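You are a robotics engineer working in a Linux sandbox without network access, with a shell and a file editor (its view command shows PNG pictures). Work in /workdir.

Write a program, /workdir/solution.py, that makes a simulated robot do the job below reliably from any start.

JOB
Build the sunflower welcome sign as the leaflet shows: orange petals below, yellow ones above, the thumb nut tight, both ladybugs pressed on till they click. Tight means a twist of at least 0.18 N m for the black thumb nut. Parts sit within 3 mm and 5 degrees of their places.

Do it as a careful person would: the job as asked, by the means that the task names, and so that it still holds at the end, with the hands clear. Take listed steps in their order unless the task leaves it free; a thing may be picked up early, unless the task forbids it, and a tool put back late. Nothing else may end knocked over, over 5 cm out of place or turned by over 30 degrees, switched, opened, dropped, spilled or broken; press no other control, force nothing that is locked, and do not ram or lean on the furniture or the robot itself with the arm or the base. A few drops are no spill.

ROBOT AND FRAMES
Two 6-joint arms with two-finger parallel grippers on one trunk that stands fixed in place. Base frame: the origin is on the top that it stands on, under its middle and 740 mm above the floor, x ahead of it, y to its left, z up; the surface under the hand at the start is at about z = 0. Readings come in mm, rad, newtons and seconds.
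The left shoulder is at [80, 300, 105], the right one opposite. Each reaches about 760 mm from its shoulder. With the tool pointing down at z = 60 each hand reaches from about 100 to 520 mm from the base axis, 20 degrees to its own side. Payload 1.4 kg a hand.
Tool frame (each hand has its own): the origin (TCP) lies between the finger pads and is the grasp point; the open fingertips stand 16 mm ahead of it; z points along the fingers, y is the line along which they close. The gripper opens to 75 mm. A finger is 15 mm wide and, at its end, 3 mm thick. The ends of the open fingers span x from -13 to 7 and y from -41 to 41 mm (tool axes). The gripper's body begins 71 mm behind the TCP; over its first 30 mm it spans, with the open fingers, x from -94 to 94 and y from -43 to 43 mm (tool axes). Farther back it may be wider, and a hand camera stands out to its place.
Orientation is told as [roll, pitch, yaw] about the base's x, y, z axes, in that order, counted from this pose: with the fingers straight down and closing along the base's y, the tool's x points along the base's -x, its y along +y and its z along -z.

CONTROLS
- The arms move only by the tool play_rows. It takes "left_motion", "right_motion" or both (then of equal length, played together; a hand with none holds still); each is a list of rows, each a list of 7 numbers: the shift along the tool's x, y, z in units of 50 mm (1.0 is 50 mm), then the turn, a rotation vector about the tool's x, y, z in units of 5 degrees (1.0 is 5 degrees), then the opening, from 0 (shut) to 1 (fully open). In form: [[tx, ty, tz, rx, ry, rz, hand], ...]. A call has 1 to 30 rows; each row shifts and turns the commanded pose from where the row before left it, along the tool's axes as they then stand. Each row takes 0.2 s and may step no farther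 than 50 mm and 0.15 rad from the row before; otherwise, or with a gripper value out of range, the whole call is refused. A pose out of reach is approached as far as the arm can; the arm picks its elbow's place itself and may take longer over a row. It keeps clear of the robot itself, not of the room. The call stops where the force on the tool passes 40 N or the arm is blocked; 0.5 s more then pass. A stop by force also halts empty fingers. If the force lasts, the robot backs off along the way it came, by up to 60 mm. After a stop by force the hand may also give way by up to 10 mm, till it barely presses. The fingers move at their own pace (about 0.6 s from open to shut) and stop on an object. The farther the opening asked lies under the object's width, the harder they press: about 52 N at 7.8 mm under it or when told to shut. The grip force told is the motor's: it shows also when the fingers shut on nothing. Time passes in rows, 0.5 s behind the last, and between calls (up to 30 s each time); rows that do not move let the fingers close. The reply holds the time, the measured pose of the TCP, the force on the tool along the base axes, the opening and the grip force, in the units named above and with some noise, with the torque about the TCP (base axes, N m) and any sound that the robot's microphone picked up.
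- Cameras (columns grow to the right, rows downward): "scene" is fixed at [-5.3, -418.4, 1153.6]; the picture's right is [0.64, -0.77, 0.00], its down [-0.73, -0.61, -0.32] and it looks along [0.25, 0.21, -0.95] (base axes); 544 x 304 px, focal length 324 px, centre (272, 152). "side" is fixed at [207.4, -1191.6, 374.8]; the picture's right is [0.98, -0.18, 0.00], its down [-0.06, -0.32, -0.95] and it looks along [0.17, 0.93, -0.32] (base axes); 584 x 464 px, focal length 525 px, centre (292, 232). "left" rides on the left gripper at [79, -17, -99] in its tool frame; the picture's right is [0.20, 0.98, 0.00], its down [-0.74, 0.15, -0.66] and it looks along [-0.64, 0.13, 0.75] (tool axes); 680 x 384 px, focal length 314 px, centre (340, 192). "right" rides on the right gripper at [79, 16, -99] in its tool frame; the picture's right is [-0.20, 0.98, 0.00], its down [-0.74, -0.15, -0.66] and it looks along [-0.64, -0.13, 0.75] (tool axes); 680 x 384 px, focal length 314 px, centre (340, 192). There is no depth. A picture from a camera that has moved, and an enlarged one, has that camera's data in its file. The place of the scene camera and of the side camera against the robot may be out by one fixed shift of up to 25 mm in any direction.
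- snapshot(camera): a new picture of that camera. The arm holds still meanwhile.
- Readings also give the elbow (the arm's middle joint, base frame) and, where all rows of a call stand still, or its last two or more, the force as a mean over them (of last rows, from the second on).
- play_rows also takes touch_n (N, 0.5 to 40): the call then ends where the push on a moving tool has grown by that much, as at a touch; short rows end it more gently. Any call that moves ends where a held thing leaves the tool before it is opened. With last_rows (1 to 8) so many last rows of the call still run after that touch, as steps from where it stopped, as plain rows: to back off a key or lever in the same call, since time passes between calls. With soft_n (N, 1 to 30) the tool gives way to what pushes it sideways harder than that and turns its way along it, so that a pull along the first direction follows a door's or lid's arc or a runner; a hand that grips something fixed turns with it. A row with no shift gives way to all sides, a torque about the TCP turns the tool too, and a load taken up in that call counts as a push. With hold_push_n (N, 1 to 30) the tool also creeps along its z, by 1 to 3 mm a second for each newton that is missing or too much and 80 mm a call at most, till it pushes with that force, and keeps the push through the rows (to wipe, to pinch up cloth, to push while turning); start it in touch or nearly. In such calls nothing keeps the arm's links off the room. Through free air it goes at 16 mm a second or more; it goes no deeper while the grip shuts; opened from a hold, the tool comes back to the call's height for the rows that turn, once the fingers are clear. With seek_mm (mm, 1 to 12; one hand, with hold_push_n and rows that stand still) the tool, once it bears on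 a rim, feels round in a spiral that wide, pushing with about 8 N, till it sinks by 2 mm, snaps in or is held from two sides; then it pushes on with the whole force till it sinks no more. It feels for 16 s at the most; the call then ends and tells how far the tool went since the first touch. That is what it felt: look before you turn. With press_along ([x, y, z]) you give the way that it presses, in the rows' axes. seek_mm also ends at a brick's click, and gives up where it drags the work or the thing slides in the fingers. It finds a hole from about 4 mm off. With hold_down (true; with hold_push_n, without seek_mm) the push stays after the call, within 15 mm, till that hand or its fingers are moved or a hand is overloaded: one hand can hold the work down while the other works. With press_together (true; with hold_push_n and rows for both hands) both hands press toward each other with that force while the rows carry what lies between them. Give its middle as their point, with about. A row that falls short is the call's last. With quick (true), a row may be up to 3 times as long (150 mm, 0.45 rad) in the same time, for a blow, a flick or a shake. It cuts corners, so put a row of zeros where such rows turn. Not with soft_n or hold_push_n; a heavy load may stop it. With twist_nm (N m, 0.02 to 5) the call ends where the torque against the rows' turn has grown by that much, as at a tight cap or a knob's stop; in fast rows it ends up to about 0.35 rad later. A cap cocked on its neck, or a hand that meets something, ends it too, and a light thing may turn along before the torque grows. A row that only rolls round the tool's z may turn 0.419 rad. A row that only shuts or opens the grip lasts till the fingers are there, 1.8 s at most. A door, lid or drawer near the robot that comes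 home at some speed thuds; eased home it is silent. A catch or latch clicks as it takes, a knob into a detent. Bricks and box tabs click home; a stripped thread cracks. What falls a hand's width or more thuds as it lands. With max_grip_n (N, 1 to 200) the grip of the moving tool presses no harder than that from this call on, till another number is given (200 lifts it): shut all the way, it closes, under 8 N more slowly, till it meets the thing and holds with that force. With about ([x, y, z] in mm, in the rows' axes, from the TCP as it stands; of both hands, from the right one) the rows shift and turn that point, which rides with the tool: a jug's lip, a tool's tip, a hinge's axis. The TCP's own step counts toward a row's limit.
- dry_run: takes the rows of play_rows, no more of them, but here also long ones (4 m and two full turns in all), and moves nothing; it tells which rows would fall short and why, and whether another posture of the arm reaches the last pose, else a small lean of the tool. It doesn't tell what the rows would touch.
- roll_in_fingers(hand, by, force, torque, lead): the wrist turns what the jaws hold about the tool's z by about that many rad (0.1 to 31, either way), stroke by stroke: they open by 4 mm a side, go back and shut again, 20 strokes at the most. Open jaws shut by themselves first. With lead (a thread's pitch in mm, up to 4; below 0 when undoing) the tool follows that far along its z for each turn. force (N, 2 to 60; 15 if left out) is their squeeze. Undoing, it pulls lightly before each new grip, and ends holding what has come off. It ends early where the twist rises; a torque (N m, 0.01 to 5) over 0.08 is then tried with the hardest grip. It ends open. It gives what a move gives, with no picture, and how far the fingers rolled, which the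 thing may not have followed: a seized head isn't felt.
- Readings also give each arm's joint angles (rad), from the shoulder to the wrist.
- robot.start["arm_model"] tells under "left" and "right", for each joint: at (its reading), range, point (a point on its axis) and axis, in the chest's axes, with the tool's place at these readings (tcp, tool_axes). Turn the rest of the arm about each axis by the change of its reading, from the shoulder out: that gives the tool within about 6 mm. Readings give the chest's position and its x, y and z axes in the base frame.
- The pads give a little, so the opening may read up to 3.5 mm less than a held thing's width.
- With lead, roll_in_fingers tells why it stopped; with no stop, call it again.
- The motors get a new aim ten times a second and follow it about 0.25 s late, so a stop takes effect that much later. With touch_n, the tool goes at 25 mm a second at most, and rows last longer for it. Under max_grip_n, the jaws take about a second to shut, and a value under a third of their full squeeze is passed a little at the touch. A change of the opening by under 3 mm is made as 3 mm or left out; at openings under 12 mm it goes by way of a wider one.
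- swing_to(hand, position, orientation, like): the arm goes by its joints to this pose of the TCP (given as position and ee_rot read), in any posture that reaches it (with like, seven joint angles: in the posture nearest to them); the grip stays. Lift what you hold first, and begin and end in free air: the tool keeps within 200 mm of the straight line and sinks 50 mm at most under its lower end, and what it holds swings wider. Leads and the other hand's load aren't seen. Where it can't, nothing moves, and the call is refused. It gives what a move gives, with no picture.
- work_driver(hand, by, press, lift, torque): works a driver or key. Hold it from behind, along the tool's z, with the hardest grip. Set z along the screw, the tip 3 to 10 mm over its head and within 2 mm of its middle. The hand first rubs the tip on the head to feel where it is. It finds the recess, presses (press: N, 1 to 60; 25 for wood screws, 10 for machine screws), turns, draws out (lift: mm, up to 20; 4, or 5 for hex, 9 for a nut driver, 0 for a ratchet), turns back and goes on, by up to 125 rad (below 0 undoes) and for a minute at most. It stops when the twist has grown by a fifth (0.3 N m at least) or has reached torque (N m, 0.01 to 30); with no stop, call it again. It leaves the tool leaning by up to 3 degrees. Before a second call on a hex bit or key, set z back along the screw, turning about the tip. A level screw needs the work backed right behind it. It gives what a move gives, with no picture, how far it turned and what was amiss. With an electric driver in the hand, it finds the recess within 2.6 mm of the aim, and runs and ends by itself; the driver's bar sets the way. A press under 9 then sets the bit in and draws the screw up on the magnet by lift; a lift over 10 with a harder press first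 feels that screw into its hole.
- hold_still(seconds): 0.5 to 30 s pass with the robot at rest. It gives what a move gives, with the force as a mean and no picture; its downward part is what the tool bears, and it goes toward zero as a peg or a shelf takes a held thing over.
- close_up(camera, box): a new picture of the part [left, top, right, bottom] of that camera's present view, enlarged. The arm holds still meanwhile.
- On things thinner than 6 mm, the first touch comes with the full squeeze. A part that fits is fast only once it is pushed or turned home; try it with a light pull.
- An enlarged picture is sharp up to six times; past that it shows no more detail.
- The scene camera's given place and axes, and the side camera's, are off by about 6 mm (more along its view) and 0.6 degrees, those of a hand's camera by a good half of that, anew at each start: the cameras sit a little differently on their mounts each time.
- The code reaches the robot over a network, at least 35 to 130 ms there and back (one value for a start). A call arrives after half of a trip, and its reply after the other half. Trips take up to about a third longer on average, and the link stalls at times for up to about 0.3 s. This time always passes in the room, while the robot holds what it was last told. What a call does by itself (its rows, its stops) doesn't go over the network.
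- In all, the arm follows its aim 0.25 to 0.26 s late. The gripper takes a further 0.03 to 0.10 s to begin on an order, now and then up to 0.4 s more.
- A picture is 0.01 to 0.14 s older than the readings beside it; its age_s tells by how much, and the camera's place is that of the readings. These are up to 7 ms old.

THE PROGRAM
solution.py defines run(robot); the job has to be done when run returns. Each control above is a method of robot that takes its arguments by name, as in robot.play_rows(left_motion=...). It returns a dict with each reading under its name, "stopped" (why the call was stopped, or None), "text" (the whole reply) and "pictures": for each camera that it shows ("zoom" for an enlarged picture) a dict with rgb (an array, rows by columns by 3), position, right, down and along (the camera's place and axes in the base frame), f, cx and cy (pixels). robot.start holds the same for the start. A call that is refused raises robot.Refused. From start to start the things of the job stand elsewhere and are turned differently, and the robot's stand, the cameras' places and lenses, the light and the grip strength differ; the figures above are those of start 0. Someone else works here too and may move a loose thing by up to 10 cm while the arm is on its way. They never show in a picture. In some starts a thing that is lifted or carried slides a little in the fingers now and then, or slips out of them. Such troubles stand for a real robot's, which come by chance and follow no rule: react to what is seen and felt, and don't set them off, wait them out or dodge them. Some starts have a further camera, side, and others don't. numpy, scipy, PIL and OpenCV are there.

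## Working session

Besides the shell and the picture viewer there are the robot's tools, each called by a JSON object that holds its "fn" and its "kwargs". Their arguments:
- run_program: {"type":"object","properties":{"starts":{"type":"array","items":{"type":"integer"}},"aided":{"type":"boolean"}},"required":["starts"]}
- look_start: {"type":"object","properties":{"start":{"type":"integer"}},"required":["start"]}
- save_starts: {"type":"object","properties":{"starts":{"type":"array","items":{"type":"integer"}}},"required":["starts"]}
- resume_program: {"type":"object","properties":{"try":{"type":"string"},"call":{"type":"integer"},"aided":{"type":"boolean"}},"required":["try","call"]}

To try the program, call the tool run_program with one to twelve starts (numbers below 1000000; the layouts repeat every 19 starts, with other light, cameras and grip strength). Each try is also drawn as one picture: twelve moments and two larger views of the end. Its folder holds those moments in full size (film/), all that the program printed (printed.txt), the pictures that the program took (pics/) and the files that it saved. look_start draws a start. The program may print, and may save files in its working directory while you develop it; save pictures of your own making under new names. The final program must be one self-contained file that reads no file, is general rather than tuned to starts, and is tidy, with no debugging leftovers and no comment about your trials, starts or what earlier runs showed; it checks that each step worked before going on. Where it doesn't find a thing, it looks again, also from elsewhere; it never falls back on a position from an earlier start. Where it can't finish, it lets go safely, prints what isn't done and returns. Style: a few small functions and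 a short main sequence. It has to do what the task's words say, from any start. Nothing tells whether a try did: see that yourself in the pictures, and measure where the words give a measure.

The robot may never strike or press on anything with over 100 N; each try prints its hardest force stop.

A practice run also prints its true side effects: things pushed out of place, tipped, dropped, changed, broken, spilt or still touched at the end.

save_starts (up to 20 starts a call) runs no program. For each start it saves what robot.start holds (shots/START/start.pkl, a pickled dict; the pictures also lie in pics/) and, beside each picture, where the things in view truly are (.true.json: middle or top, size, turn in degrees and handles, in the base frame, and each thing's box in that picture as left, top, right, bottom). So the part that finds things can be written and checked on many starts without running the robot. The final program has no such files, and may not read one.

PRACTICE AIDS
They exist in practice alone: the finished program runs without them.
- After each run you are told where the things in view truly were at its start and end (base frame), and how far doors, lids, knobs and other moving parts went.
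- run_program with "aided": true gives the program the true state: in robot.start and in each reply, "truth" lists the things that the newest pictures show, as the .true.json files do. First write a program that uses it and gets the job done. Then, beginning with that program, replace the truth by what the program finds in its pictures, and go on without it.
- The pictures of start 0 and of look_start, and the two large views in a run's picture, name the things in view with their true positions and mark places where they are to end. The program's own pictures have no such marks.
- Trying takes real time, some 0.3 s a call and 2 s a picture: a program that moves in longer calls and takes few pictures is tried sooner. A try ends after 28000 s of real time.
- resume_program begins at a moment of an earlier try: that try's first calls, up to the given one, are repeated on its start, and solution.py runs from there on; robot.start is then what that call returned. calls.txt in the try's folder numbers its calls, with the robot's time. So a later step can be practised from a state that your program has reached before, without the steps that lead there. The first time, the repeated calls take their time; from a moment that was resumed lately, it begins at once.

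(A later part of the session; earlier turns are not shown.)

```bash
cd /workdir && ls && wc -l src/*.py && cat runs/020_start2/log.txt | head -150
```

```text
an1.py
an2.py
base0.py
base1.py
base2.py
bundle.py
dev.py
fake.py
fitboard.py
fitfinger.py
fitparts.py
fitparts2.py
kin.py
mk.sh
mont.py
pics
runs
shots
solution.py
src
start0
t1.py
t2.py
t3.py
t4.py
t5.py
t6.py
t7.py
t8.py
t9.py
tmp
  244 src/a_shapes.py
  262 src/b_vision.py
  216 src/c_arm.py
  204 src/d_bench.py
   26 src/dbg.py
  121 src/e_job.py
   17 src/e_test.py
  152 src/f_do.py
 1242 total
   fit1 [-1.1 -0.   3.8  0.1 -0.  -0. ] gr0.92/567
   fit2 [-2.2 -0.5 -1.9 -0.2 -0.1  0.1] gr0.97/599
   fit3 [-2.6  1.6 17.  -0.1 -0.2  0.4] bo0.71/1050
   fit4 [ 2.5 -1.6 17.  -0.   0.   0.4] bo0.98/1060
   fit5 [ -0.    0.  -17.1   0.   -0.    0. ] bo0.98/1063
   fit6 [-1.2 -0.3 -0.  -0.   0.  -1.7] st0.08/480 st0.90/381 or0.98/147 or1.00/155 or1.00/151 or0.90/150 or0.74/151 or0.92/148 ye0.92/134 ye0.86/137 ye0.94/135 ye0.98/137 ye0.89/138 ye0.89/138 le0.97/159 la0.99/55 th0.72/76
   fit7 [-6.1 -6.1 -0.7  1.4 -1.5 -1.3] bo0.97/1070 or0.94/181 or1.00/159 le1.00/135 la0.99/83 th0.93/142
   fit8 [-0.3 -3.1 -0.3 -0.   0.1 -1.1] bo0.98/1454 or0.99/172 or1.00/149
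   fit9 [-0.2  1.3  0.8  0.2 -0.1 -0.1] bo0.97/1059 or1.00/125 la1.00/64 th1.00/99
   fit10 [-1.   0.3  0.2  0.1 -0.2 -0.1] bo0.98/1063 or1.00/131 or0.99/96 la1.00/69 th0.95/109
   fit11 [-2.7  8.   0.3 -1.9  0.  -0.6] bo0.95/1287 ye0.58/266
   fit12 [-0.2  2.1 -0.  -0.5  0.1  0.7] bo0.95/1293
   fit13 [ 1.  -0.7 -0.6  0.2 -0.   0.4] bo0.94/1191 or0.98/134 or1.00/162 or0.96/267 or1.00/157
   fit14 [ 0.4 -0.2 -0.1 -0.3 -0.4 -0.1] bo0.95/1165 or0.92/196 or0.99/395 or1.00/124 or0.99/105 ye1.00/221 ye0.99/260
   fit15 [-15.3  13.5  -1.3  -0.1  -0.3  -0.3] bo0.98/613
   fit16 [-2.5 -2.   0.  -0.   0.  -0. ] se0.99/258 st0.08/480 st0.54/536 or0.94/148 or0.92/150 or1.00/146 or0.76/151 or0.84/148 ye0.86/135 ye0.87/138 ye0.98/137 ye0.91/135 ye0.87/139 ye0.82/138 le0.99/159 le0.97/166 la1.00/55 la1.00/57 th0.31/76 th0.27/62
[1, 0, 6, 6, 2, 2, 0] [ 340.4 -321.     0.     0.     0.   -89.9] 12.043005485
orange petal right cost 0.7 [208.2 -49.1 -87.3] seat [ 279.8 -300.1 -149.9] tilt 0.0 51.5
   fit17 [-0.9 -0.2  2.2  0.3  0.2 -0. ] or0.99/279 or1.00/405 ye0.98/152 ye0.97/168
   fit18 [-0.9 -0.4 -1.   0.2 -0.2 -0.2] bo0.98/1139 or1.00/465 ye1.00/156
   fit19 [-0.  -0.4 -0.8  0.1 -0.2  0.1] bo0.98/1150 or1.00/465 or1.00/143
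    miss [ 1.42  1.47  0.15 -0.13  0.17 -0.22] grip [  7.8   0.2  18.4 179.3   0.6   2. ] [-1.  3.  9. -3. -1. -2.]
   fit20 [-0.3  0.  -0.3  0.1 -0.1 -0.1] bo0.98/1125 or1.00/468 or1.00/139 ye0.99/122
    miss [-1.18 -0.19  0.54 -0.13 -0.04  0.1 ] grip [  7.8   0.2  18.3 179.2   0.6   1.7] [ 1.  5.  6. -3. -1.  2.]
   fit21 [-0.2  0.3 -0.5  0.1 -0.1 -0.1] bo0.98/1136 or0.99/469 or1.00/133 ye0.99/126
    miss [ 0.89 -1.11  0.39 -0.36  0.08  0.07] grip [  7.8   0.2  18.4 179.    0.6   1.8] [ 2.  3.  8. -2. -3.  4.]
   fit22 [-0.3  0.1 -0.4  0.1 -0.1 -0. ] bo0.99/1132 or1.00/468 or1.00/144
    miss [-0.84  2.14  0.62  0.13  0.53  0.  ] grip [  7.7   0.2  18.4 179.    0.6   2. ] [-2.  2.  6. -5. -2.  1.]
   fit23 [ 0.1 -0.2 -0.3  0.  -0.1  0. ] bo0.99/1136 or1.00/469 or1.00/144
    miss [ 0.18  1.15  0.51 -0.01 -0.12 -0.03] grip [  7.8   0.2  18.4 179.    0.6   1.8] [-3.  6.  1. -4. -3. -1.]
    down [-0.  -1.2  4.8  0.1 -0.1  0.3] [-0.4, -0.5, 0.7]
    down [ 0.  -0.1  0.2  0.1  0.   0.2] [-0.1, 0.5, 1.8]
   fit24 [-0.1 -0.3  0.3  0.1 -0.1  0. ] bo0.98/1203 or1.00/411 ye1.00/150
    sits [ 1.   0.1  1.2  0.2 -0.3  0.3] 1.0
orange petal right cost 1.3 [395.4 -87.  178.3] seat [ 279.4 -229.8  149.9] tilt 0.2 132.5
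   fit25 [-0.2 -1.5  0.1  0.2  0.1 -0.1] bo0.98/677 or1.00/192 or1.00/376 or0.95/379
   fit26 [-0.  -0.1 -0.4 -0.5  0.1  0. ] bo0.98/1147 or1.00/253 or0.97/374 or1.00/160
   fit27 [ 0.   0.1 -0.4 -0.3  0.   0. ] bo0.95/1180 or0.99/273 or0.97/387 or0.32/126
    miss [-0.5  -1.51  1.02 -0.33  0.31  0.06] grip [  7.7   0.1  16.1 179.    0.1 -18.4] [-1.  2.  3. -2. -0. -3.]
   fit28 [ 0.3  0.2 -0.1 -0.2 -0.  -0. ] bo0.96/1168 or0.99/262 or0.98/386 or0.29/124
    miss [ 1.6   0.69 -0.74  0.12 -0.07  0.04] grip [  7.6   0.1  16.1 179.1   0.1 -18.2] [-2.  2.  6. -0. -2. -3.]
   fit29 [-0.   0.2 -0.1 -0.1 -0.   0. ] bo0.96/1166 or0.99/269 or0.97/385 or0.30/126
    miss [-0.39 -0.12 -0.17  0.17 -0.05 -0.09] grip [  7.6   0.1  16.1 179.1   0.1 -18.2] [-3.  5.  5. -1. -1. -3.]
    down [ 0.7  0.   5.3 -0.  -0.1  0.2] [0.2, 0.9, -0.2]
    down [ 0.1 -0.4  1.1 -0.2  0.1 -0. ] [0.6, 0.2, 2.6]
   fit30 [ 0.1 -0.3  0.5 -0.1 -0.1  0.1] bo0.98/1233 or1.00/319 or1.00/393 or1.00/131
    sits [ 1.2 -0.4  1.4 -0.1 -0.3  0.1] 1.0
orange petal right cost 1.5 [417.5  -2.2   4.7] seat [ 341.  -334.1  -89.9] tilt 0.2 193.6
   fit31 [ 0.1 -0.2  0.5  0.4  0.1 -0.2] bo1.00/370 or0.99/194 or1.00/222 ye1.00/152 ye0.98/290
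SETBACK the orange petal is not where it was
orange petal right cost 1.7 [ 528.5 -349.2 -113.2] seat [ 341.1 -334.   -90. ] tilt 0.15 202.1
   fit32 [ 1.9  0.9 -0.  -0.   0.1  0.3] bo0.66/714 or0.53/127 or0.94/405
   fit33 [ 0.2 -0.7 -0.6 -0.7  0.2 -0.1] bo0.96/663 or0.98/444 or0.93/440 la0.83/96
   fit34 [ 0.5 -0.1 -0.1 -0.4  0.2 -0.2] bo0.92/733 or0.99/478 or0.94/436 la0.82/101
    miss [-0.91  0.25 -0.41  0.39  0.01  0.18] grip [ -3.3  -0.1  21.7  -1.8 172.2  -0.8] [-5.  0.  7. -3.  2. -2.]
   fit35 [-0.1  0.1 -0.3 -0.4  0.1 -0.1] bo0.89/726 or0.97/474 or0.92/436 la0.85/102
    miss [-0.32  0.96  0.5  -0.04  0.29  0.14] grip [ -3.2  -0.1  21.6  -1.8 172.4  -1.1] [-3.  6.  1.  1.  2. -4.]
   fit36 [ 0.2 -0.2 -0.1 -0.3  0.1 -0.1] bo0.93/735 or0.99/476 or0.94/432 la0.85/102
    miss [-0.64  0.66 -0.29  0.31 -0.23  0.01] grip [ -3.3  -0.1  21.7  -1.7 172.2  -1.4] [-2.  4.  4. -4.  3. -2.]
   fit37 [ 0.2  0.  -0.  -0.3  0.1 -0.1] bo0.92/726 or0.98/474 or0.94/436 la0.82/103
    miss [-0.43  0.37 -0.07 -0.12  0.08  0.15] grip [ -3.3  -0.   21.6  -1.7 172.2  -1.6] [-4.  6.  4. -2.  4. -3.]
    down [-0.1  0.   6.5  0.2 -0.1  0.2] [0.1, 0.8, 0.4]
    down [ 0.5 -0.   1.1  0.1  0.1 -0.2] [-0.3, -0.7, 1.0]
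   fit38 [ 0.4  0.3 -0.  -0.2  0.1 -0.1] bo0.99/530 or0.99/361 or0.86/395 la0.86/92
    sits [-0.7  0.4  1.6  0.8  0.5 -0.1] 0.86
orange petal right cost 1.9 [ 517.8 -184.9  -90.3] seat [ 340.3 -194.9   90. ] tilt 0.15 266.2
   fit39 [-1.3 -0.3  1.4  0.3 -0.4  0.1] bo0.77/892 or0.82/178 or0.43/199 or0.84/28 or0.94/406
   fit40 [0.5 0.8 0.  0.1 0.7 0.2] bo0.99/809 or0.78/349 or0.89/436
   fit41 [0.1 0.1 0.2 0.  0.5 0. ] bo0.99/834 or0.98/409 or0.91/437
    miss [-1.6   1.55  0.67  0.49  0.17  0.22] grip [ -5.3   0.1  16.9  -0.5 172.2  -1.4] [-0.  1. 10. -1. -1. -2.]
   fit42 [-0.1  0.2  0.1  0.   0.4 -0. ] bo0.99/825 or0.98/398 or0.90/433
    miss [-0.58 -1.5   1.27  0.01 -0.33  0.13] grip [ -5.3   0.1  17.1  -0.4 172.1  -1.9] [-2. -1.  8. -2. -1. -3.]
   fit43 [-0.1  0.1  0.   0.   0.3 -0.1] bo0.99/846 or0.99/407 or0.89/437
    miss [-1.05  0.36 -1.08  0.35 -0.1  -0.08] grip [ -5.4   0.1  17.1  -0.4 172.   -2.2] [-4.  1. 11. -4. -3. -1.]
   fit44 [-0.  -0.   0.3  0.   0.2  0. ] bo0.99/844 or0.95/405 or0.90/436
    miss [-1.44  0.3  -0.45  0.19 -0.02 -0.04] grip [ -5.4   0.1  17.2  -0.4 172.   -2.4] [-5.  1. 14. -4. -3. -1.]
   fit45 [ 0.5  0.1  0.  -0.   0.2  0. ] bo1.00/823 or0.99/403 or0.89/437
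    miss [-0.91 -1.28  1.13 -0.11 -0.1   0.32] grip [ -5.4   0.1  17.2  -0.3 171.9  -2.5] [-3. -0. 15. -8. -0. -4.]
    down [ 0.8 -1.4  9.3 -0.2  0.1 -0. ] [0.6, 0.2, 1.4]
SETBACK the orange petal does not go down
   fit46 [-0.   0.4  1.2 -0.3  0.1 -0.1] or0.83/436 ye0.97/324
orange petal right cost 0.8 [143.8 -97.2 138.4] seat [ 339.6 -195.    90.2] tilt 0.0 355.8
   fit47 [ 0.2  0.5  2.5 -0.3  0.2  0. ] or0.98/391 ye0.98/315
   fit48 [-0.1 -0.  -0.8  0.1  0.1  0. ] bo0.99/888 or1.00/354 or0.92/421 or0.71/117
   fit49 [ 0.4 -0.1 -0.9  0.1  0.2  0. ] bo0.99/961 or1.00/391 or0.90/424
    miss [-0.34 -2.08  1.09  0.1   0.01  0.1 ] grip [  -4.4    0.2   17.5   -0.  -179.5    1.4] [-2. 10. -1.  2. -0. -3.]
   fit50 [-0.6  0.1 -0.6  0.   0.1 -0.1] bo0.98/892 or1.00/393 or0.92/424
    miss [ 0.23  1.52  0.19  0.19 -0.01  0.18] grip [  -4.4    0.2   17.4   -0.  -179.5    1.7] [1. 5. 4. 2. 2. 2.]
   fit51 [ 0.2 -0.2 -0.7  0.   0.1  0. ] bo0.99/929 or1.00/405 or0.93/424
    miss [-1.84 -0.84  0.35 -0.18 -0.24  0.02] grip [  -4.4    0.2   17.4   -0.  -179.5    1.7] [ 0.  4.  7. -1. -0. -1.]
   fit52 [-0.1  0.2 -0.2  0.   0.1 -0. ] bo0.99/915 or0.99/395 or0.91/424
    miss [-1.35  0.11  0.61 -0.11 -0.08  0.01] grip [  -4.4    0.2   17.5   -0.  -179.5    1.8] [-1. -2. 11. -3.  1.  0.]
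   fit53 [-0.3 -0.1 -0.2  0.   0.1 -0. ] bo0.99/916 or1.00/394 or0.93/424
    miss [-0.49 -1.52  0.05 -0.04 -0.05  0.01] grip [  -4.4    0.2   17.5   -0.1 -179.5    1.8] [-2.  1.  9. -5.  1.  1.]
    down [ 1.6 -0.9 10.  -0.5 -0.   0.2] [-0.7, -1.2, 1.3]
SETBACK the orange petal does not go down
   fit54 [-0.3 -0.5 -0.2  0.2 -0.4  0. ] bo0.94/575 or0.67/68 or0.99/417 ye0.97/211
orange petal right cost 0.8 [ 173.2 -119.8   -8.6] seat [ 339.5 -195.4   90. ] tilt 0.0 443.4
   fit55 [-0.4 -0.6  0.6  0.3 -0.5  0. ] bo0.95/651 or0.38/44 or0.99/393 ye0.99/210
   fit56 [-0.4  0.1 -0.2 -0.  -0.   0. ] bo0.99/895 or1.00/345 or0.92/461
   fit57 [ 0.2  0.1 -0.1 -0.  -0.   0.1] bo0.99/952 or0.99/385 or0.94/457
    miss [-1.82  0.15  0.96  0.99  0.15  0.04] grip [  -1.     0.2   17.     0.2 -179.4    2.8] [-0.  3.  8. -3.  1.  2.]
   fit58 [ 0.1  0.1 -0.1 -0.   0.  -0. ] bo0.99/960 or1.00/381 or0.93/457
    miss [-0.59 -0.85  0.95  0.59  0.05  0.17] grip [  -1.     0.3   16.9    0.2 -179.3    3.7] [-1.  6.  4. -1.  1.  3.]
   fit59 [-0.2  0.1 -0.2 -0.  -0.  -0. ] bo0.99/916 or1.00/394 or0.94/454
    miss [-1.72 -0.14 -0.4   0.59  0.13  0.1 ] grip [  -1.     0.4   16.8    0.2 -179.3    4.3] [-3.  8.  4.  1.  1.  1.]
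   fit60 [ 0.2  0.  -0.2 -0.   0.   0.1] bo0.99/912 or1.00/394 or0.93/454
    miss [-1.6   0.66  0.87  0.26 -0.05 -0.07] grip [  -1.     0.4   16.8    0.2 -179.2    4.5] [-1.  5.  5.  5.  1.  2.]
   fit61 [-0.   0.1 -0.5 -0.   0.  -0. ] bo0.99/912 or1.00/389 or0.93/454
    miss [-0.4  -0.83  0.16 -0.23 -0.27  0.2 ] grip [  -1.     0.4   16.8    0.2 -179.2    4.7] [-2.  2.  9. -1. -1. -0.]
    down [ 1.4 -2.1 10.4 -0.6 -0.1  0.2] [0.8, 0.9, 0.9]
SETBACK the orange petal does not go down
   fit62 [ 0.3 -0.5  0.   0.4 -0.   0. ] bo0.99/590 or0.97/191 or0.99/201 or0.30/129 or1.00/448
orange petal right cost 0.8 [ 144.1 -115.6   25.9] seat [ 339.6 -195.5   90. ] tilt 0.0 530.5
   fit63 [ 0.  -0.5  1.   0.4 -0.1 -0. ] bo0.99/494 or0.97/164 or1.00/179 or0.29/111 or0.99/395
   fit64 [-0.7 -0.1 -0.2  0.1 -0.1  0. ] bo0.98/903 or1.00/355 or0.92/437 or0.71/121
   fit65 [ 0.4 -0.2 -0.5  0.  -0.1  0.1] bo0.99/968 or1.00/383 or0.93/437
    miss [-1.29 -3.57  1.64 -0.09 -0.03  0.07] grip [  -3.     0.2   16.4   -0.1 -179.2    1.4] [ 0.  5.  2.  0.  1. -1.]
   fit66 [-0.5  0.1 -0.2 -0.  -0.  -0. ] bo0.99/907 or1.00/397 or0.92/437
    miss [-1.13  0.85 -0.16  0.22  0.07 -0.21] grip [  -2.9    0.2   16.3   -0.1 -179.2    1.6] [-1.  3.  6.  0.  1.  4.]
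   fit67 [ 0.2  0.1 -0.1 -0.  -0.   0. ] bo0.99/948 or1.00/385 or0.93/437
    miss [-0.88 -0.8   1.24 -0.13 -0.01  0.1 ] grip [  -2.9    0.2   16.3   -0.1 -179.2    1.6] [2. 4. 2. 3. 3. 4.]
   fit68 [-0.1 -0.1 -0.2 -0.  -0.1  0. ] bo0.99/918 or0.99/397 or0.91/438
    miss [-1.87 -1.83  0.19 -0.21 -0.17  0.  ] grip [  -2.9    0.2   16.3   -0.2 -179.2    1.6] [-3.  3.  4. -2.  2.  1.]
   fit69 [ 0.4 -0.1 -0.2 -0.  -0.   0. ] bo0.99/915 or1.00/399 or0.91/441
    miss [-1.06 -0.39 -0.96  0.09 -0.01  0.18] grip [  -2.9    0.2   16.2   -0.1 -179.1    1.6] [-1.  7.  5. -4.  2. -0.]
    down [ 0.1  0.7  7.6 -0.1  0.  -0. ] [0.7, 1.1, 0.2]
SETBACK the orange petal does not go down
   fit70 [-0.1 -0.3 -0.4 -0.  -0.1  0.1] bo0.95/147 or0.91/53 or0.97/429 or1.00/175
orange petal right cost 0.8 [ 169.7 -115.5  -25.3] seat [ 339.  -195.3   90.1] tilt 0.0 616.6
   fit71 [-0.5 -0.3  0.8  0.1 -0.2  0.1] bo0.99/231 or0.90/62 or1.00/392
   fit72 [-0.9  0.2  0.   0.  -0.1 -0.1] bo0.99/874 or1.00/337 or0.94/432 or0.69/107
   fit73 [ 0.2 -0.1  0.   0.  -0.1  0. ] bo0.99/883 or1.00/404 or0.94/436
    miss [-2.77  0.85  0.1   0.58  0.24 -0.  ] grip [  -3.     0.2   16.5   -0.  -179.     1.3] [-0.  6.  6. -1.  2.  1.]
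   fit74 [-0.5  0.2  0.  -0.  -0.  -0. ] bo0.99/941 or1.00/378 or0.92/433
    miss [ 0.73 -0.91  0.61  0.08  0.11  0.19] grip [  -3.     0.2   16.5    0.  -178.9    1.5] [ 2. 11.  0.  1.  1.  3.]
   fit75 [-0.1 -0.  -0.2 -0.  -0.  -0. ] bo0.99/930 or0.99/397 or0.94/436
    miss [-1.35  0.62  1.14  0.06 -0.12  0.37] grip [  -3.     0.2   16.5    0.  -179.     1.7] [ 4.  6.  3.  3.  3. -0.]
   fit76 [ 0.1  0.1 -0.  -0.  -0.   0. ] bo0.98/918 or1.00/398 or0.93/436
    miss [-1.41 -1.22 -0.1  -0.23 -0.09 -0.1 ] grip [  -3.     0.2   16.4    0.  -178.9    1.7] [ 2.  5.  6. -3.  4.  1.]
   fit77 [ 0.2 -0.1 -0.1 -0.  -0.   0. ] bo0.98/909 or1.00/390 or0.93/436
    miss [-0.75 -1.39 -0.79  0.06 -0.04 -0.18] grip [  -2.9    0.2   16.4    0.  -178.8    1.7] [ 2. 10.  5. -7.  2.  3.]
    down [-0.4  0.3  6.4 -0.  -0.1 -0.1] [0.9, 0.6, 0.1]
    down [-0.5  0.3  1.   0.1 -0.1 -0. ] [0.6, 0.8, 1.0]
   fit78 [ 0.1  0.  -0.2 -0.  -0.1  0.1] bo0.99/847 or0.98/301 or0.99/387 or1.00/181
    sits [-1.1  0.1  1.3  0.2  0.6  0.2] 0.99
orange petal right cost 1.0 [327.9 -46.2   6.3] seat [ 399.4 -300.3  -30. ] tilt 0.0 684.5
   fit79 [-0.4 -0.1  0.5  0.2  0.1 -0. ] bo0.98/507 or1.00/49 or0.98/367 or1.00/387 ye1.00/200
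   fit80 [-0.1  0.8 -0.9 -0.6  0.1  0. ] bo0.87/807 or0.96/469 or0.98/450 st0.82/423
   fit81 [-0.2 -0.  -0.6 -0.5  0.2  0. ] bo0.96/800 or0.96/497 or0.97/454 st0.72/419
```

```bash
cd /workdir && cat src/a_shapes.py src/b_vision.py
```

```text
"""Builds the sunflower welcome sign.

Lengths are in mm, angles in rad; a pose is a 4x4 matrix, in the base frame unless said otherwise.
The things are found by colour and then measured by laying their outlines on the edges in a hand
camera's picture. A held part and its place are measured in the same picture, so the errors of the
arm's readings drop out.
"""
from collections import namedtuple
from contextlib import suppress

import cv2
import numpy as np
from numpy import pi
from numpy.linalg import inv, norm
from scipy.linalg import block_diag
from scipy.ndimage import gaussian_filter1d
from scipy.spatial import ConvexHull
from scipy.spatial.transform import Rotation


class Setback(Exception):
    """A step went wrong and has to be tried afresh."""


class BoardLost(Setback):
    """The board has to be found anew."""


# ---------------------------------------------------------------- poses (single or stacked)

def pose(x=0, y=0, z=0, rx=0, ry=0, rz=0):
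    """The pose with this origin and this rotation vector."""
    v = np.stack(np.broadcast_arrays(x, y, z, rx, ry, rz), -1).astype(float)
    T = np.zeros(v.shape[:-1] + (4, 4))
    turns = Rotation.from_rotvec(v[..., 3:].reshape(-1, 3))
    T[..., :3, :3] = turns.as_matrix().reshape(T[..., :3, :3].shape)
    T[..., :3, 3], T[..., 3, 3] = v[..., :3], 1
    return T


def frame(origin, axes):
    """The pose with this origin and these x, y and z axes."""
    return pose(*origin, *Rotation.from_matrix(np.transpose(axes)).as_rotvec())


def twist(T):
    """The origin and the rotation vector of a pose."""
    turns = Rotation.from_matrix(T[..., :3, :3].reshape(-1, 3, 3)).as_rotvec()
    return np.concatenate([T[..., :3, 3], turns.reshape(T[..., :3, 3].shape)], -1)


def carry(T, points):
    """Points given in the frame T, in the frame that T is given in."""
    return points @ T[..., :3, :3].swapaxes(-1, -2) + T[..., None, :3, 3]


def apart(A, B):
    """The distance and the angle between two poses."""
    step = twist(inv(A) @ B)
    return norm(step[..., :3], axis=-1), norm(step[..., 3:], axis=-1)


def grid(*axes):
    """All combinations of the values, one flat array for each list of values."""
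    return [values.ravel() for values in np.meshgrid(*axes, indexing='ij')]


# ---------------------------------------------------------------- shapes

class Solid:
    """A convex piece of a thing. Its edges are kept as samples of four vectors each:
    the point, the step to the next sample and the normals of the two faces."""

    def __init__(self, colour, corners):
        self.colour, self.corners = colour, np.array(corners, float)
        hull = ConvexHull(self.corners)
        self.planes = np.unique(hull.equations.round(4), axis=0)
        self.centre = self.corners.mean(0)
        self.radius = norm(self.corners - self.centre, axis=1).max()
        face, side = grid(np.arange(hull.nsimplex), range(3))
        faces = hull.equations[[face, hull.neighbors[face, side]], :3]
        a, b = (self.corners[hull.simplices[face, (side + k) % 3]] for k in (1, 2))
        length = norm(b - a, axis=1)
        crease = (face < hull.neighbors[face, side]) & (norm(faces[0] - faces[1], axis=1) > 1e-3)
        count = np.ceil(length / 2).astype(int) * crease * bool(colour)
        edge = np.repeat(np.arange(len(face)), count)
        along = (np.arange(len(edge)) - (count.cumsum() - count)[edge] + 0.5) / count[edge]
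        step = (b - a)[edge] / count[edge, None]
        self.edges = np.stack([a[edge] + (b - a)[edge] * along[:, None], step, *faces[:, edge]], 1)


def box(colour, x, y, z, at=pose()):
    return Solid(colour, carry(at, np.column_stack(grid(x, y, z))))


def lathe(colour, profile, sides=12, at=pose()):
    """A turned piece; the profile lists (radius, height)."""
    angles = np.arange(sides) * 2 * pi / sides
    corners = [(r * np.cos(a), r * np.sin(a), z) for r, z in profile for a in angles]
    return Solid(colour, carry(at, np.array(corners)))


def blade(colour, length, half_widths):
    """A petal or a leaf, its tip towards +x."""
    stations = np.array([0, .06, .12, .2, .3, .4, .5, .6, .7, .8, .9, 1]) - 0.5
    return Solid(colour, [(s * (length - 2 * bevel), sign * (w - bevel), z)
                          for bevel, z in ((0.9, 0), (0, 0.9), (0, 10.7), (0.3, 11))
                          for s, w in zip(stations, half_widths) for sign in (1, -1)])


def peg(at):
    return lathe('wood', [(3, 0), (3, 8.2), (2.3, 9.5)], at=at)


def fingers(width):
    """Both fingers in the tool's frame; a section is (z, far x, inner y, outer y)."""
    sections = [(15.6, -4, -0.2, 2.8), (-10.7, -28.2, 0.7, 7.4), (-35, -50.6, 2.4, 17.6)]
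    return [Solid('black', [(x, sign * (width / 2 + y), z) for z, far, inner, outer in pair
                            for x, y in ((7, inner), (7, outer), (far, inner), (far, inner + 2))])
            for sign in (1, -1) for pair in (sections[:2], sections[1:])]


def gripper_body(width):
    """What lies behind the fingers, in the tool's frame."""
    roots = [box(None, (-98, 8), (sign * width / 2, sign * (width / 2 + 33)), (-70, -33))
             for sign in (1, -1)]
    return roots + [box(None, (-94, 12), (-45, 45), (-85, -60))]


SIXTHS = pose(rz=np.arange(6) * pi / 3)
FLOWER = pose(x=-56)
POST = FLOWER @ pose(rz=pi / 6)
TALL_PEGS = [pose(109.86, sign * 69.73, rz=sign * pi / 10) for sign in (1, -1)]

# turns: the headings in which a kind looks different. grip: its width between the fingers, and
# x and z of the fingertips on it. entry: how far it goes down over its pegs.
Kind = namedtuple('Kind', 'name colour solids turns grip entry', defaults=(None, None, None))
ALL_ROUND = np.arange(72) * pi / 36

BOARD = Kind('board', 'blue', [
    Solid('blue', [(sx * (166 + r * np.cos(a)), sy * (103.5 + r * np.sin(a)), z)
                   for r, z in ((12.8, 0), (14, 1.2), (14, 14.8), (12.8, 16))
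                   for a in np.linspace(0, pi / 2, 7) for sx in (1, -1) for sy in (1, -1)]),
    lathe('wood', [(9.3, 16), (9.3, 64.5), (8.5, 66)], 6, POST),
    lathe(None, [(3, 66), (3, 78)], at=POST),
    *[peg(FLOWER @ sixth @ pose(r, 0, 16)) for sixth in SIXTHS for r in (34, 51)],
    *[piece for at in TALL_PEGS for piece in (
        peg(at @ pose(-28, 0, 16)), lathe('wood', [(4.55, 16), (4.55, 27)], at=at),
        lathe('wood', [(3.1, 27), (3.1, 34), (2.1, 35.6)], at=at))]], ALL_ROUND[:36])
ORANGE = Kind('orange petal', 'orange', [blade('orange', 91.5, [
    7.33, 11.27, 14.44, 17.97, 21.08, 22.48, 22.19, 20.33, 16.97, 12.43, 7.08, 1.27])],
    ALL_ROUND, (45, -5, 2), 9.5)
YELLOW = Kind('yellow petal', 'yellow', [blade('yellow', 82.3, [
    7.5, 11.33, 14.51, 18.14, 21.32, 22.89, 22.57, 20.64, 17.21, 12.64, 7.2, 1.34])],
    ALL_ROUND, (45.5, -4.5, 2), 9.5)
LEAF = Kind('leaf', 'green', [blade('green', 87.8, [
    7.26, 11.37, 14.74, 18.53, 21.78, 23.3, 23.08, 21.08, 17.6, 12.83, 7.26, 1.17])],
    ALL_ROUND, (46.5, -5, 2), 19.6)
STAR = Kind('star plate', 'wood', [
    lathe('wood', [(30.6, 0), (30.6, 6)], 32), lathe(None, [(17.6, 6), (17.6, 17)], 24),
    *[box('wood', (20, 69.8), (-6.8, 6.8), (0, 6), sixth) for sixth in SIXTHS],
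    *[peg(sixth @ pose(r, 0, 6)) for sixth in SIXTHS for r in (34, 51)]],
    ALL_ROUND[:12], (35, 0, 8), 39)
DISC = Kind('seed disc', 'brown', [
    lathe('brown', [(55.5, 0), (56, 0.5), (56, 9.1), (54.1, 11)], 48),
    lathe(None, [(24, 11), (24, 22)], 24)], [0], (48, 0, 13), 22)
NUT = Kind('thumb nut', 'black', [
    lathe('black', [(14.6, 0), (16, 1.4), (16, 12.6), (14.6, 14)], 24)], [0], (32, 0, 3), 12)
BUG = Kind('ladybug', 'red', [lathe('red', [(11.3, 0)] + [
    (11.3 * np.cos(a), 7.6 + 8.3 * np.sin(a)) for a in np.linspace(0, 1.45, 6)], 24)],
    [0], (22.6, 0, 1.5), 8.6)
PARTS = (DISC, STAR, ORANGE, YELLOW, LEAF, BUG, NUT)
# The leaflet's frame lies under the middle of its lower edge, x pointing to its back.
SHEET = pose(ry=0.58)
LEAFLET = Kind('leaflet', None, [
    Solid(None, [(x, y, z) for x, z in ((0, 0), (170, 260), (200, 0)) for y in (-215, 215)]),
    box(None, (190, 300), (-900, 900), (0, 600))], None)
TRUNK = Kind('trunk', None, [
    lathe(None, [(50, 0), (45, 130)]), lathe(None, [(25, 100), (25, 500)], at=pose(ry=-0.3)),
    *[piece for y in (300, -300) for piece in (
        box(None, (22, 98), (y - 102, y + 102), (0, 6)), lathe(None, [(50, 0), (50, 110)], at=pose(60, y)))]],
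    None)
CLUTTER = Kind('whatever may lie on the table', None, [box(None, (-100, 900), (-1000, 700), (0, 22))], None)


class Thing:
    def __init__(self, kind, T):
        self.kind, self.T = kind, T
        self.support = 0    # the share of its outline that was found in the last picture
        self.edges = 0      # the length of that outline in pixels
        self.riders = []    # the parts that sit on it


def symmetries(kind):
    """The turns that leave the look of a kind unchanged."""
    return pose(rz=ALL_ROUND[::len(kind.turns)])


def footprint(kind):
    """Points all over the underside of a part."""
    corners = np.vstack([solid.corners for solid in kind.solids]) * [1, 1, 0]
    points = np.vstack([corners * share for share in (1, 0.75, 0.5, 0.25, 0)])
    return points[np.unique(points // 9, axis=0, return_index=True)[1]]


def nearby(things, distance, colour=None):
    """The faces of each solid of the things, with the rays or points that come close to it.
    distance(centre) tells how far each ray or point lies from that centre."""
    for thing in things:
        for solid in thing.kind.solids:
            if colour in (None, solid.colour):
                close = np.flatnonzero(distance(carry(thing.T, solid.centre[None])[0]) < solid.radius)
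                if len(close):
                    yield solid.planes @ inv(thing.T), close


def hidden(points, eye, things, colour=None):
    """Whether each point is hidden from the eye by the things, or by their pieces of one colour."""
    rays = (eye - points) / norm(eye - points, axis=1)[:, None]
    result = np.zeros(len(points), bool)

    def distance(centre):
        return np.sqrt(np.abs((eye - centre) @ (eye - centre) - (rays @ (eye - centre)) ** 2))

    for planes, close in nearby(things, distance, colour):
        height = points[close] @ planes[:, :3].T + planes[:, 3] + 0.25
        climb = (eye - points[close]) @ planes[:, :3].T + 1e-9
        enter = np.where(climb < 0, -height / climb, 0).max(1)
        result[close] |= enter < np.where(climb > 0, -height / climb, 1).min(1)
    return result


def clearance(points, things, enough):
    """How far each point lies from the things, as far as that is under enough."""
    flat, enough = points.reshape(-1, 3), np.broadcast_to(enough, points.shape[:-1]).ravel()
    result, square = enough.astype(float), (flat ** 2).sum(1)

    def distance(centre):
        return np.sqrt(np.abs(square - flat @ (2 * centre) + centre @ centre)) - enough

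    for planes, close in nearby(things, distance):
        gap = (flat[close] @ planes[:, :3].T + planes[:, 3]).max(1)
        result[close] = np.minimum(result[close], gap)
    return result.reshape(points.shape[:-1])
# ---------------------------------------------------------------- pictures

CELL = 2                                     # mm in one cell of the table's map
CORNER = np.array([-80, -980])               # x and y of its first cell
CELLS = np.dstack([*(CORNER[:, None, None] + CELL * np.indices((450, 800))), np.zeros((450, 800))])
# Shares of red, green and blue, the range of brightness, and the colour it is most easily taken for.
COLOURS = {'blue': ((.34, .54, 1), .13, 2, 'grey'), 'green': ((.42, 1, .35), .11, 2, 'grey'),
           'red': ((1, .18, .16), .16, 2, 'orange'), 'orange': ((1, .45, .1), .3, 2, 'yellow'),
           'yellow': ((1, .82, .09), .28, 2, 'orange'), 'wood': ((1, .78, .5), .25, 2, 'grey'),
           'brown': ((1, .5, .35), .08, .36, 'grey'), 'black': ((1, .97, .95), .01, .17, 'grey'),
           'grey': ((1, 1, 1), .3, 2, 'black')}


def table_colour(rgb):
    """The colour cast of a picture, taken from its pale pixels."""
    pixels = rgb[::4, ::4].reshape(-1, 3).astype(float)
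    low, high = pixels.min(1), pixels.max(1)
    pale = pixels[(low > high / 2) & (high > 75) & (high < 245)]
    return np.median(pale / pale[:, 1:2], 0)


def unlikeness(rgb, cast):
    """For each colour, how far each pixel is from it."""
    smooth = cv2.GaussianBlur(rgb, (0, 0), 0.6) / np.float32(255 * cast) + 0.04
    light = smooth.max(2)
    hue = smooth / light[..., None]
    return {name: norm(hue - np.float32(shade), axis=2) + np.abs(np.log(light / light.clip(low, high))) / 2
            for name, (shade, low, high, _) in COLOURS.items()}


def sharp_scene(robot, zoom=3):
    """The scene camera's picture, put together from enlarged parts."""
    whole = robot.start['pictures']['scene']
    size = np.array(whole['rgb'].shape[1::-1])
    sharp = dict(whole, **{key: zoom * whole[key] for key in ('f', 'cx', 'cy')})
    sharp['rgb'] = cv2.resize(whole['rgb'], None, fx=zoom, fy=zoom)
    for corner in np.column_stack(grid(range(zoom), range(zoom))):
        box = np.clip([size * corner // zoom - 2, size * (corner + 1) // zoom + 2], 0, size)
        part = robot.close_up(camera='scene', box=box.ravel().tolist())['pictures']['zoom']
        scale = sharp['f'] / part['f']
        shift = [sharp[key] - 0.5 - scale * (part[key] - 0.5) for key in ('cx', 'cy')]
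        cv2.warpAffine(part['rgb'], np.c_[scale * np.eye(2), shift], (zoom * size).tolist(), sharp['rgb'],
                       borderMode=cv2.BORDER_TRANSPARENT)
    return sharp


def nominal_camera(picture):
    return frame(picture['position'], [picture['right'], picture['down'], picture['along']])


class View:
    """A picture, with the pose of its camera."""

    def __init__(self, picture, camera, cast):
        self.rgb, self.T = picture['rgb'].astype(np.float32), camera
        self.f, self.middle = picture['f'], np.array([picture['cx'], picture['cy']]) - 0.5
        self.size = np.array(self.rgb.shape[1::-1])
        self.unlike = unlikeness(self.rgb, cast)

    def project(self, points):
        local = carry(inv(self.T), points)
        return self.f * local[..., :2] / np.maximum(local[..., 2:], 1) + self.middle

    def mask(self, colour):
        return np.uint8(self.unlike[colour] < self.unlike[COLOURS[colour][3]].clip(0, 0.33))

    def shows(self, pixels):
        return ((pixels > 3) & (pixels < self.size - 4)).all(-1)

    def sample(self, image, pixels):
        pixels = np.clip(pixels, -1, self.size).astype(np.float32)
        return cv2.remap(image, pixels, None, cv2.INTER_LINEAR, borderMode=cv2.BORDER_REPLICATE)

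    def open_cells(self, blockers, within):
        """The cells of the table's map that the picture shows."""
        eye = self.T[:3, 3]
        cells = CELLS[::2, ::2].reshape(-1, 3)
        shown = self.shows(self.project(cells)) & (norm(cells - eye, axis=1) < within)
        shown[shown] = ~hidden(cells[shown], eye, blockers)
        shown = cv2.erode(shown.reshape(225, 400).astype(np.uint8), np.ones((3, 3)))
        return shown.repeat(2, 0).repeat(2, 1) > 0

    def shadow(self, kind, T):
        """For each solid, the outline of the cells that it hides."""
        eye = self.T[:3, 3]
        for solid in kind.solids:
            if solid.colour == kind.colour:
                rays = carry(T, solid.corners) - eye
                cells = (eye[:2] - rays[:, :2] * eye[2] / rays[:, 2:] - CORNER) / CELL
                yield cv2.convexHull(np.int32(cells[:, ::-1] * 16))[:, 0]


def paint(outlines):
    """Outlines (in sixteenths of a cell) as a small mask, and the cell of its corner."""
    outlines = list(outlines)
    corner = np.vstack(outlines).min(0) // 16
    mask = np.zeros((np.vstack(outlines).max(0) // 16 - corner + 2)[::-1], np.float32)
    for outline in outlines:
        cv2.fillConvexPoly(mask, outline - 16 * corner, 1, shift=4)
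    return mask, corner[::-1]


def window(image, corner, size):
    """A piece of the table's map, with zeros beyond its border."""
    shift = np.float32([[1, 0, -corner[1]], [0, 1, -corner[0]]])
    return cv2.warpAffine(image, shift, tuple(int(n) for n in size[::-1]), flags=cv2.INTER_NEAREST)


def best_match(view, kind, votes, cell, height):
    """The pose near this cell at which the kind covers the most votes, and their share."""
    eye = view.T[:3, 3]
    top = max(solid.centre[2] for solid in kind.solids if solid.colour == kind.colour) + height
    place = eye[:2] + (CORNER + CELL * cell - eye[:2]) * (1 - top / eye[2])
    reach, best = int(kind.solids[0].radius * 0.7 / CELL) + 2, (0, None)
    for turn in kind.turns:
        mask, corner = paint(view.shadow(kind, pose(*place, height, rz=turn)))
        area = window(votes, corner - reach, np.array(mask.shape) + 2 * reach)
        _, share, _, at = cv2.minMaxLoc(cv2.matchTemplate(area, mask, cv2.TM_CCORR) / mask.sum())
        if share > best[0]:
            shift = (np.array(at[::-1]) - reach) * CELL * (1 - top / eye[2])
            best = share, pose(*(place + shift), height, rz=turn)
    return best


def find(view, kind, shown, height=0, least=0.4):
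    """The things of a kind that lie flat in the shown cells, roughly; their cells are struck off."""
    own = view.sample(view.mask(kind.colour), view.project(CELLS))
    own = cv2.morphologyEx(own, cv2.MORPH_CLOSE, np.ones((4, 4))) * shown
    count, _, stats, middles = cv2.connectedComponentsWithStats(own)
    found, smallest = [], least * kind.solids[0].radius ** 2 / CELL ** 2
    for blob in 1 + np.argsort(-stats[1:, cv2.CC_STAT_AREA])[:16]:
        for _ in range(3 if stats[blob, cv2.CC_STAT_AREA] > smallest else 0):
            votes = np.float32(2.0 * own - 1) * shown
            share, T = best_match(view, kind, votes, middles[blob, ::-1], height)
            if share < least:
                break
            found.append(Thing(kind, T))
            found[-1].support = share
            for outline in view.shadow(kind, T):
                cv2.fillConvexPoly(shown.view(np.uint8), outline, 0, shift=4)
    return found


def find_parts(view, shown, height=0):
    """All parts in the shown cells, roughly; the larger kinds take their cells first."""
    shown = shown.copy()
    return [thing for kind in PARTS for thing in find(view, kind, shown, height)]


def find_leaflet(view):
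    """The pose at which the leaflet's lower rim is brightest against its surroundings, or None."""
    along, up = np.linspace(-205, 205, 15), np.linspace(15, 130, 7)
    light = np.log(view.rgb.min(2) + 20)
    x, y, turn = grid(np.arange(420, 800, 5), np.arange(-550, 250, 7), np.arange(-0.3, 0.31, 0.03))
    poses = pose(x, y, rz=turn)

    def rim(inset):
        points = [(0, y, inset) for y in along] + [(0, s * (215 - inset), z) for s in (1, -1) for z in up]
        pixels = view.project(carry(poses @ SHEET, np.array(points)))
        pixels = np.clip(pixels.round().astype(int), 0, view.size - 1)
        return light[pixels[..., 1], pixels[..., 0]]

    contrast = np.clip(rim(7) - rim(-7), -0.3, 0.3).mean(1)
    return poses[contrast.argmax()] if contrast.max() > 0.15 else None


class Slack:
    """A freedom to move about a centre that some things share, and how far it is likely used."""

    def __init__(self, centre, spread, things):
        self.centre, self.things, self.used = centre, things, np.zeros(6)
        self.covariance = np.diag(np.square(spread))

    def move(self, step):
        self.used += step
        motion = self.centre @ pose(*step) @ inv(self.centre)
        for thing in self.things:
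            thing.T = motion @ thing.T


def outline(view, thing, scene):
    """The thing's outline as far as it shows against other colours: for each sample the point in
    the thing's frame, the pixel, the outward normal there, the length in pixels and the colour."""
    solids, eye = thing.kind.solids, view.T[:3, 3]
    edges = np.concatenate([solid.edges for solid in solids])
    colours = np.concatenate([np.full(len(solid.edges), solid.colour) for solid in solids])
    sight = (inv(thing.T) @ view.T)[:3, 3] - edges[:, 0]
    keep = (edges[:, 2:] @ sight[..., None]).prod((1, 2)) < 0
    keep[keep] = view.shows(view.project(carry(thing.T, edges[keep, 0])))
    keep[keep] = ~hidden(carry(thing.T, edges[keep, 0]), eye, scene)
    point, step, left, right = edges[keep].swapaxes(0, 1)
    pixel, ahead, out = view.project(carry(thing.T, np.array(
        [point, point + step / 10, point + (left + right) / 10])))
    normal = (ahead - pixel)[:, ::-1] * [10, -10]
    length = norm(normal, axis=1) + 1e-9
    normal *= (np.sign((normal * (out - pixel)).sum(1)) / length)[:, None]
    beside = np.c_[(pixel + 2.5 * normal - view.middle) / view.f, np.ones(len(pixel))]
    colours, shows = colours[keep], np.ones(len(pixel), bool)
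    for colour in set(colours):
        shows[colours == colour] = ~hidden(carry(view.T, 2000 * beside[colours == colour]), eye, scene, colour)
    return point[shows], pixel[shows], normal[shows], length[shows], colours[shows]


def edge_offsets(view, pixel, normal, colours, reach):
    """How far out along each normal the colour ends, in pixels; nan where it does not."""
    steps = np.arange(-reach - 3, reach + 3.1, 0.5)
    lines = pixel[:, None] + normal[:, None] * steps[:, None]
    slope = norm(gaussian_filter1d(view.sample(view.rgb, lines), 1.5, axis=1, order=1), axis=2)
    unlike = np.zeros(slope.shape)
    for colour in set(colours):
        unlike[colours == colour] = view.sample(view.unlike[colour], lines[colours == colour])
    inside, outside = np.roll(unlike, 4, 1), np.roll(unlike, -4, 1)
    peak = (slope >= np.roll(slope, 1, 1)) & (slope >= np.roll(slope, -1, 1)) & (np.abs(steps) <= reach)
    score = peak * (slope > 1.2) * (outside - inside - 0.08).clip(0, 0.4) * (0.6 - inside).clip(0, 0.3)
    score *= np.sqrt(slope) / (1 + (steps / reach) ** 2)
    rows, best = np.arange(len(pixel)), np.clip(score.argmax(1), 1, len(steps) - 2)
    a, b, c = (slope[rows, best + k] for k in (-1, 0, 1))
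    offset = steps[best] + 0.25 * (a - c) / (a - 2 * b + c - 1e-9)
    return np.where(score[rows, best] > 0, offset, np.nan)


def fit(view, things, blockers, slacks, reaches, shared=0):
    """Uses the slacks to lay the things' outlines on the picture's edges, which are sought within
    each of the reaches (pixels) in turn. shared adds to the covariance of the first two slacks.
    Gives the covariance that is left."""
    covariance = block_diag(*[slack.covariance for slack in slacks])
    covariance[:12, :12] += shared
    for reach in reaches:
        matches = []
        for thing in things:
            point, pixel, normal, length, colours = outline(view, thing, things + blockers)
            thing.edges, thing.support = length.sum(), 0
            if len(point):
                offset = edge_offsets(view, pixel, normal, colours, reach)
                thing.support = length[np.abs(offset) < 1.2].sum() / thing.edges
                ok = ~np.isnan(offset)
                target = (pixel * normal).sum(1) + offset
                matches.append((thing, point[ok], normal[ok], target[ok], length[ok]))
        for tolerance in (reach / 2, reach / 3, reach / 4):
            left = adjust(view, matches, slacks, inv(covariance), tolerance)
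    return left


def adjust(view, matches, slacks, stiffness, tolerance):
    """One robust least-squares step of the slacks; gives their covariance."""
    A, b = stiffness, stiffness @ np.concatenate([slack.used for slack in slacks])
    for thing, point, normal, target, length in matches:
        points = carry(thing.T, point)
        miss, *moved = (view.project(points + 0.01 * np.eye(4, 3, -1)[:, None]) * normal).sum(2) - target
        slope = (np.array(moved) - miss).T / 0.01
        J = np.zeros((len(miss), len(slacks), 6))
        for k, slack in enumerate(slacks):
            sense = (thing in slack.things) - (view in slack.things)
            if sense:
                lever, local = carry(inv(slack.centre), points), slope @ slack.centre[:3, :3]
                J[:, k] = sense * np.hstack([local, np.cross(lever, local)])
        J = J.reshape(len(miss), len(b))
        weight = np.minimum(length, 4) / (2 + 2 * tolerance ** 2) / (1 + (miss / tolerance) ** 2) ** 2
        A, b = A + J.T @ (J * weight[:, None]), b + J.T @ (miss * weight)
    for slack, step in zip(slacks, -np.linalg.solve(A, b).reshape(-1, 6)):
        slack.move(step)
    return inv(A)
```

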